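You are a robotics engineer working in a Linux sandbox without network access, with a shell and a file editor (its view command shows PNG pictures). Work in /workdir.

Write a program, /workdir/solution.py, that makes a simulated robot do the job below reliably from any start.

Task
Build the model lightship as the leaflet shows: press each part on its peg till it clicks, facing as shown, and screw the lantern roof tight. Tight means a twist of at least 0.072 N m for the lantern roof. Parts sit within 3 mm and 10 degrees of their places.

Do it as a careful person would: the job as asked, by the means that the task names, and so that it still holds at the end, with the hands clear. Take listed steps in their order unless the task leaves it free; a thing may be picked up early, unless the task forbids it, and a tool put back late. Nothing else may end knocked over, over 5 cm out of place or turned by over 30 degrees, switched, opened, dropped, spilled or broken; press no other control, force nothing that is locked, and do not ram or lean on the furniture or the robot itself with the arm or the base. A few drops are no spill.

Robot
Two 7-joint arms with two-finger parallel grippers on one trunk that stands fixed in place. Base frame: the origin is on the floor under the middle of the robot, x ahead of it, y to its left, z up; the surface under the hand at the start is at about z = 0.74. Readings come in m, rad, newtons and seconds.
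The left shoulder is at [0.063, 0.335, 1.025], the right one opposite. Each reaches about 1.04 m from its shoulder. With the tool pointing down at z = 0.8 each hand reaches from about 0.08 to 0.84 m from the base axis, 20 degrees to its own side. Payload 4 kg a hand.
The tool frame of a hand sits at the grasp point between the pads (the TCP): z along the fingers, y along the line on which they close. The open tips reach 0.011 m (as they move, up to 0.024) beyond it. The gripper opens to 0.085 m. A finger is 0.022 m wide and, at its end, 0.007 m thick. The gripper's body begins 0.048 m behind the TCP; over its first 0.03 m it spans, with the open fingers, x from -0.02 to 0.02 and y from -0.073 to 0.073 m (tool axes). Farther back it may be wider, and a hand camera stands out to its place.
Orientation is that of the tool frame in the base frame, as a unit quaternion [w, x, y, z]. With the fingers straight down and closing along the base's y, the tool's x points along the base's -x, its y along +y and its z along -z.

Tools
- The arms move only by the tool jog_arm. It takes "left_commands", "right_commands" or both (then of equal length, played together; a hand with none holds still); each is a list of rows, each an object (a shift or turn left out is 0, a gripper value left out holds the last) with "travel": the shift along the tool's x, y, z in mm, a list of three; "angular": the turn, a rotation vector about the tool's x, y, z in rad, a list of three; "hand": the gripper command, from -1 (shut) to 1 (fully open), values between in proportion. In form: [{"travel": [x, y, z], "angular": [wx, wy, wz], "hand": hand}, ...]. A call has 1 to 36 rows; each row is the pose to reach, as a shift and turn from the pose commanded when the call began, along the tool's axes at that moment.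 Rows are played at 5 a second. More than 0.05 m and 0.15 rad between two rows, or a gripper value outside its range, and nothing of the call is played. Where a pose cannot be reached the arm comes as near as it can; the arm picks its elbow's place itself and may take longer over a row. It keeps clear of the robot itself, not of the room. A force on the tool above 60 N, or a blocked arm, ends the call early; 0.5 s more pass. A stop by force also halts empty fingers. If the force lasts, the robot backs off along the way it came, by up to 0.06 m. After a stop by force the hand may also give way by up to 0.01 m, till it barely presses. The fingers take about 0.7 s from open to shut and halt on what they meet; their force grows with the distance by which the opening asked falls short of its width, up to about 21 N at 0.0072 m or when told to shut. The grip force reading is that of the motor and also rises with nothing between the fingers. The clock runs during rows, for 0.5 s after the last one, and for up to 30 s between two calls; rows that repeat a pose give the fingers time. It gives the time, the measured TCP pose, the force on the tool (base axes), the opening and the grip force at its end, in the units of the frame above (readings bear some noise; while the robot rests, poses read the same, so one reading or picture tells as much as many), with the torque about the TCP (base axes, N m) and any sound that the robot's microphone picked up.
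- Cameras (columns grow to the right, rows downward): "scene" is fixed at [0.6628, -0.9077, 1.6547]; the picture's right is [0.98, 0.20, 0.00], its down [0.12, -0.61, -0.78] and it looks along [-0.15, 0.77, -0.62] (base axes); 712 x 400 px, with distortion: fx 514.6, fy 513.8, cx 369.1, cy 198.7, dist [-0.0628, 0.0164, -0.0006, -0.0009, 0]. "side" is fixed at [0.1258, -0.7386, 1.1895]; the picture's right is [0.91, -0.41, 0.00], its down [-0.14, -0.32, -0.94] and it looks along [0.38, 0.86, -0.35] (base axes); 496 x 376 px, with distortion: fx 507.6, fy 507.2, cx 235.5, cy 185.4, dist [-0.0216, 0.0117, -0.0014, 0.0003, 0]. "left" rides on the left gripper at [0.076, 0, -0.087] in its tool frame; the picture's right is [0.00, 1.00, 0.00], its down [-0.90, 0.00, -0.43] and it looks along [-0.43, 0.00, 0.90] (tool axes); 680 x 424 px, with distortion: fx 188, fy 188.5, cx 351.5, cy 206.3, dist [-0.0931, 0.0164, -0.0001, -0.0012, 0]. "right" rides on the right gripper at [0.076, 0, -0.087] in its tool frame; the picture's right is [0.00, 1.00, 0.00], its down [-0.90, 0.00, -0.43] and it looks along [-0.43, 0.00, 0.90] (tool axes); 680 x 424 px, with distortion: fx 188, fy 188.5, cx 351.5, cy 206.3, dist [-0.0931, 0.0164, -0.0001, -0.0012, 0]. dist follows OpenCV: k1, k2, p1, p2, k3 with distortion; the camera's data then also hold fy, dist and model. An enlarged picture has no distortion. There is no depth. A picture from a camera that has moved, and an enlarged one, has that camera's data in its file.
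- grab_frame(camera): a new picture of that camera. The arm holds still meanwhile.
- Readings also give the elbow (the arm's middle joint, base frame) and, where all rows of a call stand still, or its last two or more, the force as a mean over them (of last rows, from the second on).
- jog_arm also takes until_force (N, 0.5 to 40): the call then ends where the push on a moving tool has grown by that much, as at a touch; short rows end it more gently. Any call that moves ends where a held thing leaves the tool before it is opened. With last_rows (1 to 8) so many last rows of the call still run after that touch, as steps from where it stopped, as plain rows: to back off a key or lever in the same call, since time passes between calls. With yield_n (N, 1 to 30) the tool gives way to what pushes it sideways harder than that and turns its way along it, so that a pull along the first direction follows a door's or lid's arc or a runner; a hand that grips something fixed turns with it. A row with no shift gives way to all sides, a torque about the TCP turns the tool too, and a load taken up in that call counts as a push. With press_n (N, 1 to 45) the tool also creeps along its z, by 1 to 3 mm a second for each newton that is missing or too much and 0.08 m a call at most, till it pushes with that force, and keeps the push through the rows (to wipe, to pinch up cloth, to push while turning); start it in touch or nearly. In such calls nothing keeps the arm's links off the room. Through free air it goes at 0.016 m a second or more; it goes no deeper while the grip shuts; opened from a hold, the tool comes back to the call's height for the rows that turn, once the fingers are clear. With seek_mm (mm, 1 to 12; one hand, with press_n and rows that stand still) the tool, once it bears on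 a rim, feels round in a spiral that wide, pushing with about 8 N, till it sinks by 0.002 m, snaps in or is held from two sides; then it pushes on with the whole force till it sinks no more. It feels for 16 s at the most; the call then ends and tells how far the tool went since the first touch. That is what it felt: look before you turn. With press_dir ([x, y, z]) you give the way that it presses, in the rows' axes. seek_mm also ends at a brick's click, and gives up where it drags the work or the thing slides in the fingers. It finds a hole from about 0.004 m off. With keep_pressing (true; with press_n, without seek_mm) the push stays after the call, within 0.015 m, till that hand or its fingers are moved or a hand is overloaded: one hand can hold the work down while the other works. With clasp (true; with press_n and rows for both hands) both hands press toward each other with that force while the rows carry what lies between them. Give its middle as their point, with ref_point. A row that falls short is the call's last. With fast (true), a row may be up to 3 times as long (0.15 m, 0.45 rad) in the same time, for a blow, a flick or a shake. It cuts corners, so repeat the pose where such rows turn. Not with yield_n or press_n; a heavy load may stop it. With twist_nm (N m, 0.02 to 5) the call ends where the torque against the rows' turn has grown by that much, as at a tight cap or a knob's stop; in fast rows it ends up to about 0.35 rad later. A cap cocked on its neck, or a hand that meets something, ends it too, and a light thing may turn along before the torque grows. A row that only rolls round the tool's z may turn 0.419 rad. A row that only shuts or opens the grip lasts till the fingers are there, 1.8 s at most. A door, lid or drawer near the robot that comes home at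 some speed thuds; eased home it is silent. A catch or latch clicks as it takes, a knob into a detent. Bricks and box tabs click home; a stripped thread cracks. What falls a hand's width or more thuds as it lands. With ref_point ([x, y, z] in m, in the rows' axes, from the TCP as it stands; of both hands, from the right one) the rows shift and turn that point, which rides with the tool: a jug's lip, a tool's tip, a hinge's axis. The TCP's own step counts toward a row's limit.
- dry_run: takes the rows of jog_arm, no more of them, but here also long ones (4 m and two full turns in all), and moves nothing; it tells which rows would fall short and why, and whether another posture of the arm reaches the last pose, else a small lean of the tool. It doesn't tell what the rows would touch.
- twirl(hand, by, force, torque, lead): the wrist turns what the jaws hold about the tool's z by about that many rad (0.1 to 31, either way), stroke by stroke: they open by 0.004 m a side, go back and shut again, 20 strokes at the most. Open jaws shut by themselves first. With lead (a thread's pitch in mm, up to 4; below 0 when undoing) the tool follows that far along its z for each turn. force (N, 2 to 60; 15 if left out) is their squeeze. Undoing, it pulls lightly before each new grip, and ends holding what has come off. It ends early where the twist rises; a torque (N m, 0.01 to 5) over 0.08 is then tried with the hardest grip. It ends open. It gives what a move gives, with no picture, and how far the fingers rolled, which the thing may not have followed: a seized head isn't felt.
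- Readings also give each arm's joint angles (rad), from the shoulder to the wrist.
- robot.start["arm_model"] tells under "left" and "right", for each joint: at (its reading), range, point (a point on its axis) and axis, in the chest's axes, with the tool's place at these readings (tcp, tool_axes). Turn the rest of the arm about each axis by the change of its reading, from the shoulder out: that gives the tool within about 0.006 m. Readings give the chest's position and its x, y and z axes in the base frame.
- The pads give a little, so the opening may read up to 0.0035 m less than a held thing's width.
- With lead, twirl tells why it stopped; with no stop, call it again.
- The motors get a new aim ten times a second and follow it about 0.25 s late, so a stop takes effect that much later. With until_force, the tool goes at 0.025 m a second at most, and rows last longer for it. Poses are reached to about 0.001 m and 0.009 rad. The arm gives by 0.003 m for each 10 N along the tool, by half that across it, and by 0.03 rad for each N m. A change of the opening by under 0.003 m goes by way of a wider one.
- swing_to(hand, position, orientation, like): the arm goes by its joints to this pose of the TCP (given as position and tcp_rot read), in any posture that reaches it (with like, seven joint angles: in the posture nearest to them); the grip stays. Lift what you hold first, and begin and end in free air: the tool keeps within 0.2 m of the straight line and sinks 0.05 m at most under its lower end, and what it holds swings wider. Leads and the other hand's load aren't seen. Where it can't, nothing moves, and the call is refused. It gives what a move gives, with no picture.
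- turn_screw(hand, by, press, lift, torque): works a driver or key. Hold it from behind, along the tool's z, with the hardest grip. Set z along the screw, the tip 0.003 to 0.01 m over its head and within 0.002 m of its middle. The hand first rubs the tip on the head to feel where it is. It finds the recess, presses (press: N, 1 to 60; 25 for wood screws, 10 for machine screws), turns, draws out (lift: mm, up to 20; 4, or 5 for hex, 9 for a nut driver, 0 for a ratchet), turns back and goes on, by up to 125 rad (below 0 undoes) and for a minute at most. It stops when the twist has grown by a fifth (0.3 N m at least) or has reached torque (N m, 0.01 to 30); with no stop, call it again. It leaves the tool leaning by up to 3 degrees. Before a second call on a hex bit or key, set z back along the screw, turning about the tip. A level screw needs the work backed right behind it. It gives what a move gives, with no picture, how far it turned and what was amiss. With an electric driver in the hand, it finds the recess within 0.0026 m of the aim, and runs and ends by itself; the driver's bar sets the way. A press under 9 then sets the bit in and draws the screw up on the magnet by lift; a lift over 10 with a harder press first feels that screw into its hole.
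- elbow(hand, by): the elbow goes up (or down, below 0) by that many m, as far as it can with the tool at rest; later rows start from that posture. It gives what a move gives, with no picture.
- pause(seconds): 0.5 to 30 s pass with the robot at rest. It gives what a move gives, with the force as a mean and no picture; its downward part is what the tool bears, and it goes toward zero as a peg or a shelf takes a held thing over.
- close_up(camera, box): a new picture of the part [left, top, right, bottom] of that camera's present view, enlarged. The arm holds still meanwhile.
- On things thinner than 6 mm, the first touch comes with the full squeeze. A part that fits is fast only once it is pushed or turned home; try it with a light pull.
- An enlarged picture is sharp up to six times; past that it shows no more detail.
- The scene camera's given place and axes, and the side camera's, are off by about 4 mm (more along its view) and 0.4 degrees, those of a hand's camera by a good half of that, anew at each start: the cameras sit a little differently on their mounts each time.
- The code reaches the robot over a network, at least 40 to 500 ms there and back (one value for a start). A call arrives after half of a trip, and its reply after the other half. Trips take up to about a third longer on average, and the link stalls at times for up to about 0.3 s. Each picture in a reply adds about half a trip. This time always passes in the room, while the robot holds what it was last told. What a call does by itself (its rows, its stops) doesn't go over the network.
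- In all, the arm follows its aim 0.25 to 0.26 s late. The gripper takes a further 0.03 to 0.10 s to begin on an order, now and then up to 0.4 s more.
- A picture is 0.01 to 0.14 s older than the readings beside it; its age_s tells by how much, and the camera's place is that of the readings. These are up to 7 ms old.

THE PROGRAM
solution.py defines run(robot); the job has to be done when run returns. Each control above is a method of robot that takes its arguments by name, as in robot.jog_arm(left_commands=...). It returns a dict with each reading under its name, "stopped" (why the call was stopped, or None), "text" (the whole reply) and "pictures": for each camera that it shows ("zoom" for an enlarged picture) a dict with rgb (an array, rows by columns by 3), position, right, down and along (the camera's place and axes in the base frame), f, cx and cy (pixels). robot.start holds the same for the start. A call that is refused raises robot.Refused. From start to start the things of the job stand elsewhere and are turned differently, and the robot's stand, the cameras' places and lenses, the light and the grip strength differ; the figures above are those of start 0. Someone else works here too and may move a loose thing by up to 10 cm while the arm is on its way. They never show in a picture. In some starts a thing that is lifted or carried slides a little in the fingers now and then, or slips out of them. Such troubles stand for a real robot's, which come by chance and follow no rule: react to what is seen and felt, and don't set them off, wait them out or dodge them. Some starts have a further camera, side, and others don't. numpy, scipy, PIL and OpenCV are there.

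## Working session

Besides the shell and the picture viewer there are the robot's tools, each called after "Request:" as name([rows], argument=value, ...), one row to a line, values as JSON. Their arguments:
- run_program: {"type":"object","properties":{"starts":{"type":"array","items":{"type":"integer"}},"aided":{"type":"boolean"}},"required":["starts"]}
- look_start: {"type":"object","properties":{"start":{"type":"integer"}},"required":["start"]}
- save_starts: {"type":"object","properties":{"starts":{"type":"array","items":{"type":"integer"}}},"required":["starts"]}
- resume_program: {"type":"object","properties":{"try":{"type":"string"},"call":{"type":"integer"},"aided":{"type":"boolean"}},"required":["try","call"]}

Start 0 reads:
t: 0.0
left_position: [0.4573, 0.4289, 1.0243]
left_tcp_rot: [0.0, 0.0, 1.0, 0.0]
left_wrist_force: [-0.3, -0.4, -0.6]
left_moment: [0.01, 0.01, -0.01]
left_opening: 0.0854
left_finger_force: 0.0
left_joint angles: [0.529, 0.393, 1.105, 1.644, -0.36, 1.328, -2.508]
left_elbow: [0.2072, 0.2535, 1.409]
right_position: [0.3748, -0.0329, 1.0493]
right_tcp_rot: [0.0, 0.0, 1.0, 0.0]
right_wrist_force: [0.4, -0.1, -0.2]
right_moment: [0.04, -0.02, 0.01]
right_opening: 0.0852
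right_finger_force: 0.0
right_joint angles: [0.679, 0.307, -0.105, 1.48, 0.033, 1.354, 2.356]
right_elbow: [0.164, -0.2562, 1.4289]
chest position: [-0.0, 0.0, 1.0249]
chest axes: [[1.0, 0.0, 0.0], [0.0, 1.0, 0.0], [0.0, 0.0, 1.0]]
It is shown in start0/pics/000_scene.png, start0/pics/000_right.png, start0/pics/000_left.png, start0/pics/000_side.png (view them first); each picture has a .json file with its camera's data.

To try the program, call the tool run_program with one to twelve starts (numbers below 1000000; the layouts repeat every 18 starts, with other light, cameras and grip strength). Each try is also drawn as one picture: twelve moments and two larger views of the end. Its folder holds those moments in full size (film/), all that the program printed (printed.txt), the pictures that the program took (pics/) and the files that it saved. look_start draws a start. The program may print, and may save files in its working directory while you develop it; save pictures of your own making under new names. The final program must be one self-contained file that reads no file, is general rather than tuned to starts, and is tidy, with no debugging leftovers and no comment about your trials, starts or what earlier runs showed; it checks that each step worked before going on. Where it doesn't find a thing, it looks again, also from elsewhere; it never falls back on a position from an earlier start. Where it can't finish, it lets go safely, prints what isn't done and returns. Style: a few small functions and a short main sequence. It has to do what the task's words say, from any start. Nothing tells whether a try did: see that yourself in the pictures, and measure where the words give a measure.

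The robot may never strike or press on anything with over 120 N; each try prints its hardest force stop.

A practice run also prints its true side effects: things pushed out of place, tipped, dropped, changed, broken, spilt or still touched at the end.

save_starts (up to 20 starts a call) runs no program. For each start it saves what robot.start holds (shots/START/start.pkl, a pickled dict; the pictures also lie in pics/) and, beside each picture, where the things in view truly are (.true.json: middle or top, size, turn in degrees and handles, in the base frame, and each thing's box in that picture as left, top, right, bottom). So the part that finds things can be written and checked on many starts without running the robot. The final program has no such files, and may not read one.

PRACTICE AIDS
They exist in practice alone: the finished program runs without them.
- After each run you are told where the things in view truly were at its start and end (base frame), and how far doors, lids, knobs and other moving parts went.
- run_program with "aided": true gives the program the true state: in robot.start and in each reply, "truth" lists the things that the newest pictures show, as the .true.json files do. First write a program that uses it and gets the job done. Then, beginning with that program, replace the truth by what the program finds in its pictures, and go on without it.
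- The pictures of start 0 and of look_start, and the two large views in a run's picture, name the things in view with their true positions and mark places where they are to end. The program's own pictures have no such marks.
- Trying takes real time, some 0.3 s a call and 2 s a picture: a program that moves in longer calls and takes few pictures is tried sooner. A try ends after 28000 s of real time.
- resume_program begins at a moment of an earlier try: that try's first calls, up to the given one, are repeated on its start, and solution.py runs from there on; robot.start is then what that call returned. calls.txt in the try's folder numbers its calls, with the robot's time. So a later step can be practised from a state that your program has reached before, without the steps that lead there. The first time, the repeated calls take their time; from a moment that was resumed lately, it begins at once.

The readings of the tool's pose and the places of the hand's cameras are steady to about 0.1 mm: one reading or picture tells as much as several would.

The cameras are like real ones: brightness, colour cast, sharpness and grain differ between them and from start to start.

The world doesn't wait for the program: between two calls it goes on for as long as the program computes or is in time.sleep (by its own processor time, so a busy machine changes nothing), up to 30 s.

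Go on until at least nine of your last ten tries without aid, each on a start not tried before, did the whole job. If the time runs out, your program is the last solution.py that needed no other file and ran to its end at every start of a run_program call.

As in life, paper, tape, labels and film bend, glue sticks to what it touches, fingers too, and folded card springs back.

```bash
cd /workdir; ls -laR . | head -60; cat start0/pics/*.json; nproc; python3 --version
```

```text
.:
total 16
drwxr-xr-x  4 agent agent 4096 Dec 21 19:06 .
drwxr-xr-x 22 root  root  4096 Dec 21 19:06 ..
drwxr-xr-x  2 agent agent 4096 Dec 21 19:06 pics
drwxr-xr-x  3 agent agent 4096 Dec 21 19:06 start0

./pics:
total 8
drwxr-xr-x 2 agent agent 4096 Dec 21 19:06 .
drwxr-xr-x 4 agent agent 4096 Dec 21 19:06 ..

./start0:
total 12
drwxr-xr-x 3 agent agent 4096 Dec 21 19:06 .
drwxr-xr-x 4 agent agent 4096 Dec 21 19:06 ..
drwxr-xr-x 2 agent agent 4096 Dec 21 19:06 pics

./start0/pics:
total 1396
drwxr-xr-x 2 agent agent   4096 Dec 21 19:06 .
drwxr-xr-x 3 agent agent   4096 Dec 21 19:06 ..
-rw-r--r-- 1 agent agent    274 Jan  1  1970 000_left.json
-rw-r--r-- 1 agent agent 366667 Jan  1  1970 000_left.png
-rw-r--r-- 1 agent agent    273 Jan  1  1970 000_right.json
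-rw-r--r-- 1 agent agent 390848 Jan  1  1970 000_right.png
-rw-r--r-- 1 agent agent    278 Jan  1  1970 000_scene.json
-rw-r--r-- 1 agent agent 362833 Jan  1  1970 000_scene.png
-rw-r--r-- 1 agent agent    276 Jan  1  1970 000_side.json
-rw-r--r-- 1 agent agent 277880 Jan  1  1970 000_side.png
{"position": [0.3819, 0.4294, 1.111], "right": [-0.0016, 1.0, 0.0009], "down": [0.9018, 0.0011, 0.4322], "along": [0.4322, 0.0015, -0.9018], "f": 188.0, "cx": 351.5, "cy": 206.3, "fy": 188.5, "dist": [-0.0931, 0.0164, -0.0001, -0.0012, 0], "model": "radial", "age_s": 0.051}{"position": [0.2988, -0.0318, 1.1362], "right": [-0.0014, 1.0, 0.0007], "down": [0.902, 0.001, 0.4317], "along": [0.4317, 0.0012, -0.902], "f": 188.0, "cx": 351.5, "cy": 206.3, "fy": 188.5, "dist": [-0.0931, 0.0164, -0.0001, -0.0012, 0], "model": "radial", "age_s": 0.026}{"position": [0.6628, -0.9077, 1.6547], "right": [0.9807, 0.1956, 0.0], "down": [0.1213, -0.6084, -0.7843], "along": [-0.1534, 0.7692, -0.6204], "f": 514.6, "cx": 369.1, "cy": 198.7, "fy": 513.8, "dist": [-0.0628, 0.0164, -0.0006, -0.0009, 0], "model": "radial", "age_s": 0.032}{"position": [0.1258, -0.7386, 1.1895], "right": [0.9139, -0.4059, 0.0], "down": [-0.1417, -0.319, -0.9371], "along": [0.3803, 0.8565, -0.349], "f": 507.6, "cx": 235.5, "cy": 185.4, "fy": 507.2, "dist": [-0.0216, 0.0117, -0.0014, 0.0003, 0], "model": "radial", "age_s": 0.019}2
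Python 3.13.15
```

View /workdir/start0/pics/000_scene.png

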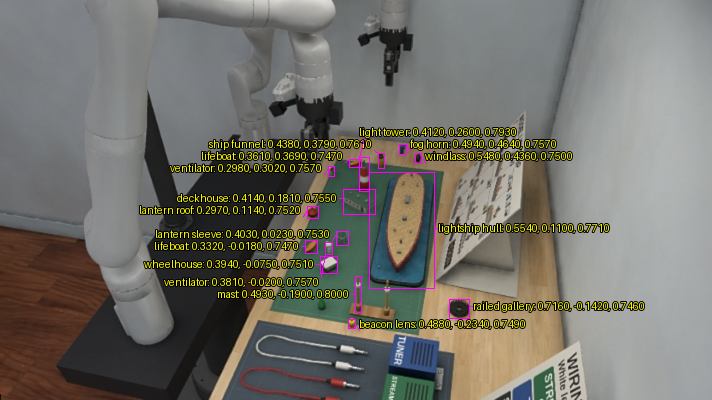

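View /workdir/start0/pics/000_right.png

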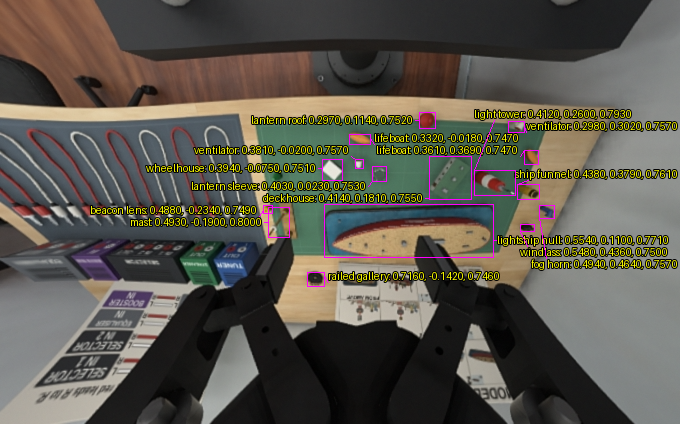

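View /workdir/start0/pics/000_left.png

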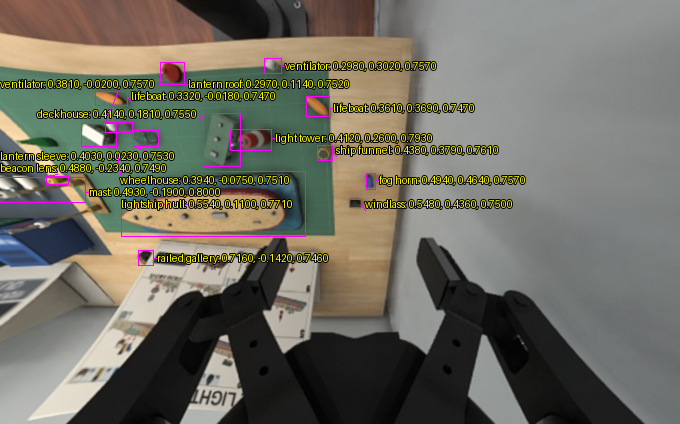

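View /workdir/start0/pics/000_side.png

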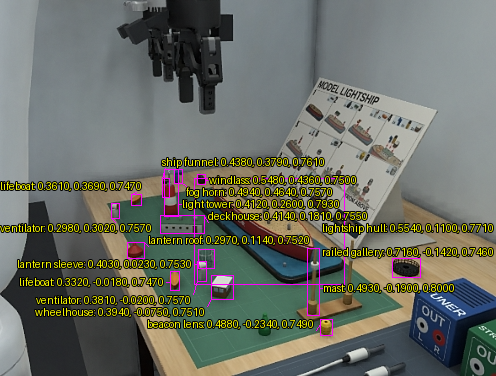

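Request:
save_starts(starts=[0,1,2,3,4,5,6,7,8,9,10,11,12,13,14,15,16,17])

```text
shots/0: start.pkl, pics/000_scene.true.json, pics/000_right.true.json, pics/000_left.true.json, pics/000_side.true.json
shots/1: start.pkl, pics/000_scene.true.json, pics/000_right.true.json, pics/000_left.true.json, pics/000_side.true.json
shots/2: start.pkl, pics/000_scene.true.json, pics/000_right.true.json, pics/000_left.true.json, pics/000_side.true.json
shots/3: start.pkl, pics/000_scene.true.json, pics/000_right.true.json, pics/000_left.true.json, pics/000_side.true.json
shots/4: start.pkl, pics/000_scene.true.json, pics/000_right.true.json, pics/000_left.true.json, pics/000_side.true.json
shots/5: start.pkl, pics/000_scene.true.json, pics/000_right.true.json, pics/000_left.true.json, pics/000_side.true.json
shots/6: start.pkl, pics/000_scene.true.json, pics/000_right.true.json, pics/000_left.true.json, pics/000_side.true.json
shots/7: start.pkl, pics/000_scene.true.json, pics/000_right.true.json, pics/000_left.true.json, pics/000_side.true.json
shots/8: start.pkl, pics/000_scene.true.json, pics/000_right.true.json, pics/000_left.true.json, pics/000_side.true.json
shots/9: start.pkl, pics/000_scene.true.json, pics/000_right.true.json, pics/000_left.true.json, pics/000_side.true.json
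shots/10: start.pkl, pics/000_scene.true.json, pics/000_right.true.json, pics/000_left.true.json, pics/000_side.true.json
shots/11: start.pkl, pics/000_scene.true.json, pics/000_right.true.json, pics/000_left.true.json, pics/000_side.true.json
shots/12: start.pkl, pics/000_scene.true.json, pics/000_right.true.json, pics/000_left.true.json, pics/000_side.true.json
shots/13: start.pkl, pics/000_scene.true.json, pics/000_right.true.json, pics/000_left.true.json, pics/000_side.true.json
shots/14: start.pkl, pics/000_scene.true.json, pics/000_right.true.json, pics/000_left.true.json, pics/000_side.true.json
shots/15: start.pkl, pics/000_scene.true.json, pics/000_right.true.json, pics/000_left.true.json, pics/000_side.true.json
shots/16: start.pkl, pics/000_scene.true.json, pics/000_right.true.json, pics/000_left.true.json, pics/000_side.true.json
shots/17: start.pkl, pics/000_scene.true.json, pics/000_right.true.json, pics/000_left.true.json, pics/000_side.true.json
```

```bash
cd /workdir; ls shots/0 shots/0/pics; cat shots/0/pics/000_scene.true.json; python3 -c "
import pickle
d=pickle.load(open('shots/0/start.pkl','rb'))
for k,v in d.items():
    if k=='pictures':
        for c,p in v.items(): print(c,{a:(b if a!='rgb' else b.shape) for a,b in p.items()})
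    else: print(k,v)
"; pip list 2>/dev/null; free -g
```

```text
shots/0:
pics
start.pkl

shots/0/pics:
000_left.json
000_left.png
000_left.true.json
000_right.json
000_right.png
000_right.true.json
000_scene.json
000_scene.png
000_scene.true.json
000_side.json
000_side.png
000_side.true.json
{"time_s": 0.0, "things": [{"name": "lightship hull", "centre": [0.554, 0.11, 0.771], "size": [0.42, 0.135, 0.062], "yaw": -88.0, "tilt": 0, "foot_top_z": [0.74, 0.802], "box": [369, 172, 434, 288]}, {"name": "railed gallery", "centre": [0.716, -0.142, 0.746], "size": [0.046, 0.046, 0.012], "yaw": -119.0, "tilt": 0, "foot_top_z": [0.74, 0.752], "box": [449, 299, 469, 318]}, {"name": "beacon lens", "centre": [0.488, -0.234, 0.749], "size": [0.015, 0.015, 0.019], "yaw": -159.0, "tilt": 0, "foot_top_z": [0.74, 0.759], "box": [348, 319, 355, 328]}, {"name": "lantern sleeve", "centre": [0.403, 0.023, 0.753], "size": [0.025, 0.025, 0.026], "yaw": -96.0, "tilt": 0, "foot_top_z": [0.74, 0.766], "box": [336, 231, 348, 245]}, {"name": "deckhouse", "centre": [0.414, 0.181, 0.755], "size": [0.084, 0.04, 0.03], "yaw": -28.0, "tilt": 0, "foot_top_z": [0.74, 0.77], "box": [343, 189, 375, 214]}, {"name": "windlass", "centre": [0.548, 0.436, 0.75], "size": [0.016, 0.024, 0.02], "yaw": -2.0, "tilt": 0, "foot_top_z": [0.74, 0.761], "box": [415, 153, 421, 163]}, {"name": "lifeboat", "centre": [0.332, -0.018, 0.747], "size": [0.045, 0.016, 0.015], "yaw": 72.0, "tilt": 0, "foot_top_z": [0.74, 0.755], "box": [305, 240, 317, 253]}, {"name": "lifeboat", "centre": [0.361, 0.369, 0.747], "size": [0.045, 0.016, 0.015], "yaw": 50.0, "tilt": 0, "foot_top_z": [0.74, 0.755], "box": [349, 159, 361, 167]}, {"name": "ventilator", "centre": [0.298, 0.302, 0.757], "size": [0.014, 0.016, 0.034], "yaw": -33.0, "tilt":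 0, "foot_top_z": [0.74, 0.774], "box": [328, 166, 334, 176]}, {"name": "ventilator", "centre": [0.381, -0.02, 0.757], "size": [0.014, 0.016, 0.034], "yaw": -178.0, "tilt": 0, "foot_top_z": [0.74, 0.774], "box": [325, 242, 332, 254]}, {"name": "wheelhouse", "centre": [0.394, -0.075, 0.751], "size": [0.026, 0.034, 0.022], "yaw": -42.0, "tilt": 0, "foot_top_z": [0.74, 0.762], "box": [320, 256, 337, 273]}, {"name": "ship funnel", "centre": [0.438, 0.379, 0.761], "size": [0.019, 0.019, 0.042], "yaw": -124.0, "tilt": 0, "foot_top_z": [0.74, 0.782], "box": [378, 153, 384, 168]}, {"name": "fog horn", "centre": [0.494, 0.464, 0.757], "size": [0.019, 0.018, 0.035], "yaw": -177.0, "tilt": 0, "foot_top_z": [0.74, 0.775], "box": [399, 144, 406, 154]}, {"name": "light tower", "centre": [0.412, 0.26, 0.793], "size": [0.03, 0.03, 0.107], "yaw": -27.0, "tilt": 0, "foot_top_z": [0.74, 0.847], "box": [359, 157, 369, 191]}, {"name": "lantern roof", "centre": [0.297, 0.114, 0.752], "size": [0.03, 0.03, 0.024], "yaw": 37.0, "tilt": 0, "foot_top_z": [0.74, 0.764], "box": [307, 206, 318, 218]}, {"name": "mast", "centre": [0.493, -0.19, 0.8], "size": [0.014, 0.014, 0.108], "yaw": -90.0, "tilt": 0, "foot_top_z": [0.746, 0.854], "box": [355, 276, 361, 312]}]}stopped None
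text t: 0.0
left_position: [0.4573, 0.4289, 1.0243]
left_tcp_rot: [0.0, 0.0, 1.0, 0.0]
left_wrist_force: [-0.3, -0.4, -0.6]
left_moment: [0.01, 0.01, -0.01]
left_opening: 0.0854
left_finger_force: 0.0
left_joint angles: [0.529, 0.393, 1.105, 1.644, -0.36, 1.328, -2.508]
left_elbow: [0.2072, 0.2535, 1.409]
right_position: [0.3748, -0.0329, 1.0493]
right_tcp_rot: [0.0, 0.0, 1.0, 0.0]
right_wrist_force: [0.4, -0.1, -0.2]
right_moment: [0.04, -0.02, 0.01]
right_opening: 0.0852
right_finger_force: 0.0
right_joint angles: [0.679, 0.307, -0.105, 1.48, 0.033, 1.354, 2.356]
right_elbow: [0.164, -0.2562, 1.4289]
chest position: [-0.0, 0.0, 1.0249]
chest axes: [[1.0, 0.0, 0.0], [0.0, 1.0, 0.0], [0.0, 0.0, 1.0]]
t 0.0
left_position [0.4573, 0.4289, 1.0243]
left_tcp_rot [0.0, 0.0, 1.0, 0.0]
left_wrist_force [-0.3, -0.4, -0.6]
left_moment [0.01, 0.01, -0.01]
left_opening 0.0854
left_finger_force 0.0
left_joint angles [0.529, 0.393, 1.105, 1.644, -0.36, 1.328, -2.508]
left_elbow [0.2072, 0.2535, 1.409]
right_position [0.3748, -0.0329, 1.0493]
right_tcp_rot [0.0, 0.0, 1.0, 0.0]
right_wrist_force [0.4, -0.1, -0.2]
right_moment [0.04, -0.02, 0.01]
right_opening 0.0852
right_finger_force 0.0
right_joint angles [0.679, 0.307, -0.105, 1.48, 0.033, 1.354, 2.356]
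right_elbow [0.164, -0.2562, 1.4289]
chest position [-0.0, 0.0, 1.0249]
chest axes [[1.0, 0.0, 0.0], [0.0, 1.0, 0.0], [0.0, 0.0, 1.0]]
scene {'position': array([ 0.6628, -0.9077,  1.6547]), 'right': array([0.9807, 0.1956, 0.    ]), 'down': array([ 0.1213, -0.6084, -0.7843]), 'along': array([-0.1534,  0.7692, -0.6204]), 'f': 514.6, 'cx': 369.1, 'cy': 198.7, 'fy': 513.8, 'dist': array([-0.0628,  0.0164, -0.0006, -0.0009,  0.    ]), 'model': 'radial', 'age_s': 0.032, 'rgb': (400, 712, 3)}
right {'position': array([ 0.2988, -0.0318,  1.1362]), 'right': array([-1.4e-03,  1.0e+00,  7.0e-04]), 'down': array([0.902 , 0.001 , 0.4317]), 'along': array([ 0.4317,  0.0012, -0.902 ]), 'f': 188.0, 'cx': 351.5, 'cy': 206.3, 'fy': 188.5, 'dist': array([-0.0931,  0.0164, -0.0001, -0.0012,  0.    ]), 'model': 'radial', 'age_s': 0.026, 'rgb': (424, 680, 3)}
left {'position': array([0.3819, 0.4294, 1.111 ]), 'right': array([-1.6e-03,  1.0e+00,  9.0e-04]), 'down': array([0.9018, 0.0011, 0.4322]), 'along': array([ 0.4322,  0.0015, -0.9018]), 'f': 188.0, 'cx': 351.5, 'cy': 206.3, 'fy': 188.5, 'dist': array([-0.0931,  0.0164, -0.0001, -0.0012,  0.    ]), 'model': 'radial', 'age_s': 0.051, 'rgb': (424, 680, 3)}
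side {'position': array([ 0.1258, -0.7386,  1.1895]), 'right': array([ 0.9139, -0.4059,  0.    ]), 'down': array([-0.1417, -0.319 , -0.9371]), 'along': array([ 0.3803,  0.8565, -0.349 ]), 'f': 507.6, 'cx': 235.5, 'cy': 185.4, 'fy': 507.2, 'dist': array([-0.0216,  0.0117, -0.0014,  0.0003,  0.    ]), 'model': 'radial', 'age_s': 0.019, 'rgb': (376, 496, 3)}
arm_model {'left': {'at': [0.52953, 0.39287, 1.10514, 1.64497, -0.36006, 1.32802, -2.50856], 'range': [[-3.05433, 3.05433], [-2.19911, 2.19911], [-3.05433, 3.05433], [0.03491, 2.53073], [-3.05433, 3.05433], [-2.04204, 2.04204], [-3.05433, 3.05433]], 'point': [[0.06, 0.33, -0.1284], [0.0627, 0.3346, 0.0], [0.1354, 0.2995, 0.1944], [0.2081, 0.2536, 0.3865], [0.3743, 0.3682, 0.3344], [0.4573, 0.4289, 0.3089], [0.4575, 0.4288, 0.1415]], 'axis': [[0.0, 0.0, -1.0], [0.5052, 0.863, 0.0], [0.3304, -0.1934, 0.9238], [-0.4855, 0.8045, 0.3421], [0.7827, 0.5744, -0.2398], [-0.5916, 0.8062, 0.0001], [0.0004, 0.0004, -1.0]], 'slides': [False, False, False, False, False, False, False], 'tcp': [0.4575, 0.4289, -0.0006], 'tool_axes': [[-1.0, 0.0, -0.0004], [0.0, 1.0, 0.0004], [0.0004, 0.0004, -1.0]]}, 'right': {'at': [0.67823, 0.30805, -0.10437, 1.48074, 0.03229, 1.35455, 2.35689], 'range': [[-3.05433, 3.05433], [-2.19911, 2.19911], [-3.05433, 3.05433], [0.03491, 2.53073], [-3.05433, 3.05433], [-2.04204, 2.04204], [-3.05433, 3.05433]], 'point': [[0.06, -0.33, -0.1284], [0.0634, -0.3342, 0.0], [0.117, -0.2991, 0.2005], [0.1622, -0.2546, 0.4012], [0.3018, -0.1062, 0.3567], [0.3749, -0.033, 0.3339], [0.3748, -0.0328, 0.1665]], 'axis': [[0.0, 0.0, 1.0], [-0.6274, 0.7787, 0.0], [-0.2361, -0.1902, -0.9529], [-0.7013, 0.7122, 0.0316], [-0.6912, -0.6901, 0.2145], [-0.7066, 0.7076, 0.0001], [0.0, -0.0001, 1.0]], 'slides': [False, False, False, False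, False, False, False], 'tcp': [0.3748, -0.0328, 0.0244], 'tool_axes': [[-1.0, 0.0, 0.0], [0.0, 1.0, 0.0001], [0.0, 0.0001, -1.0]]}}
               total        used        free      shared  buff/cache   available
Mem:               3           0           3           0           0           3
Swap:              0           0           0
```

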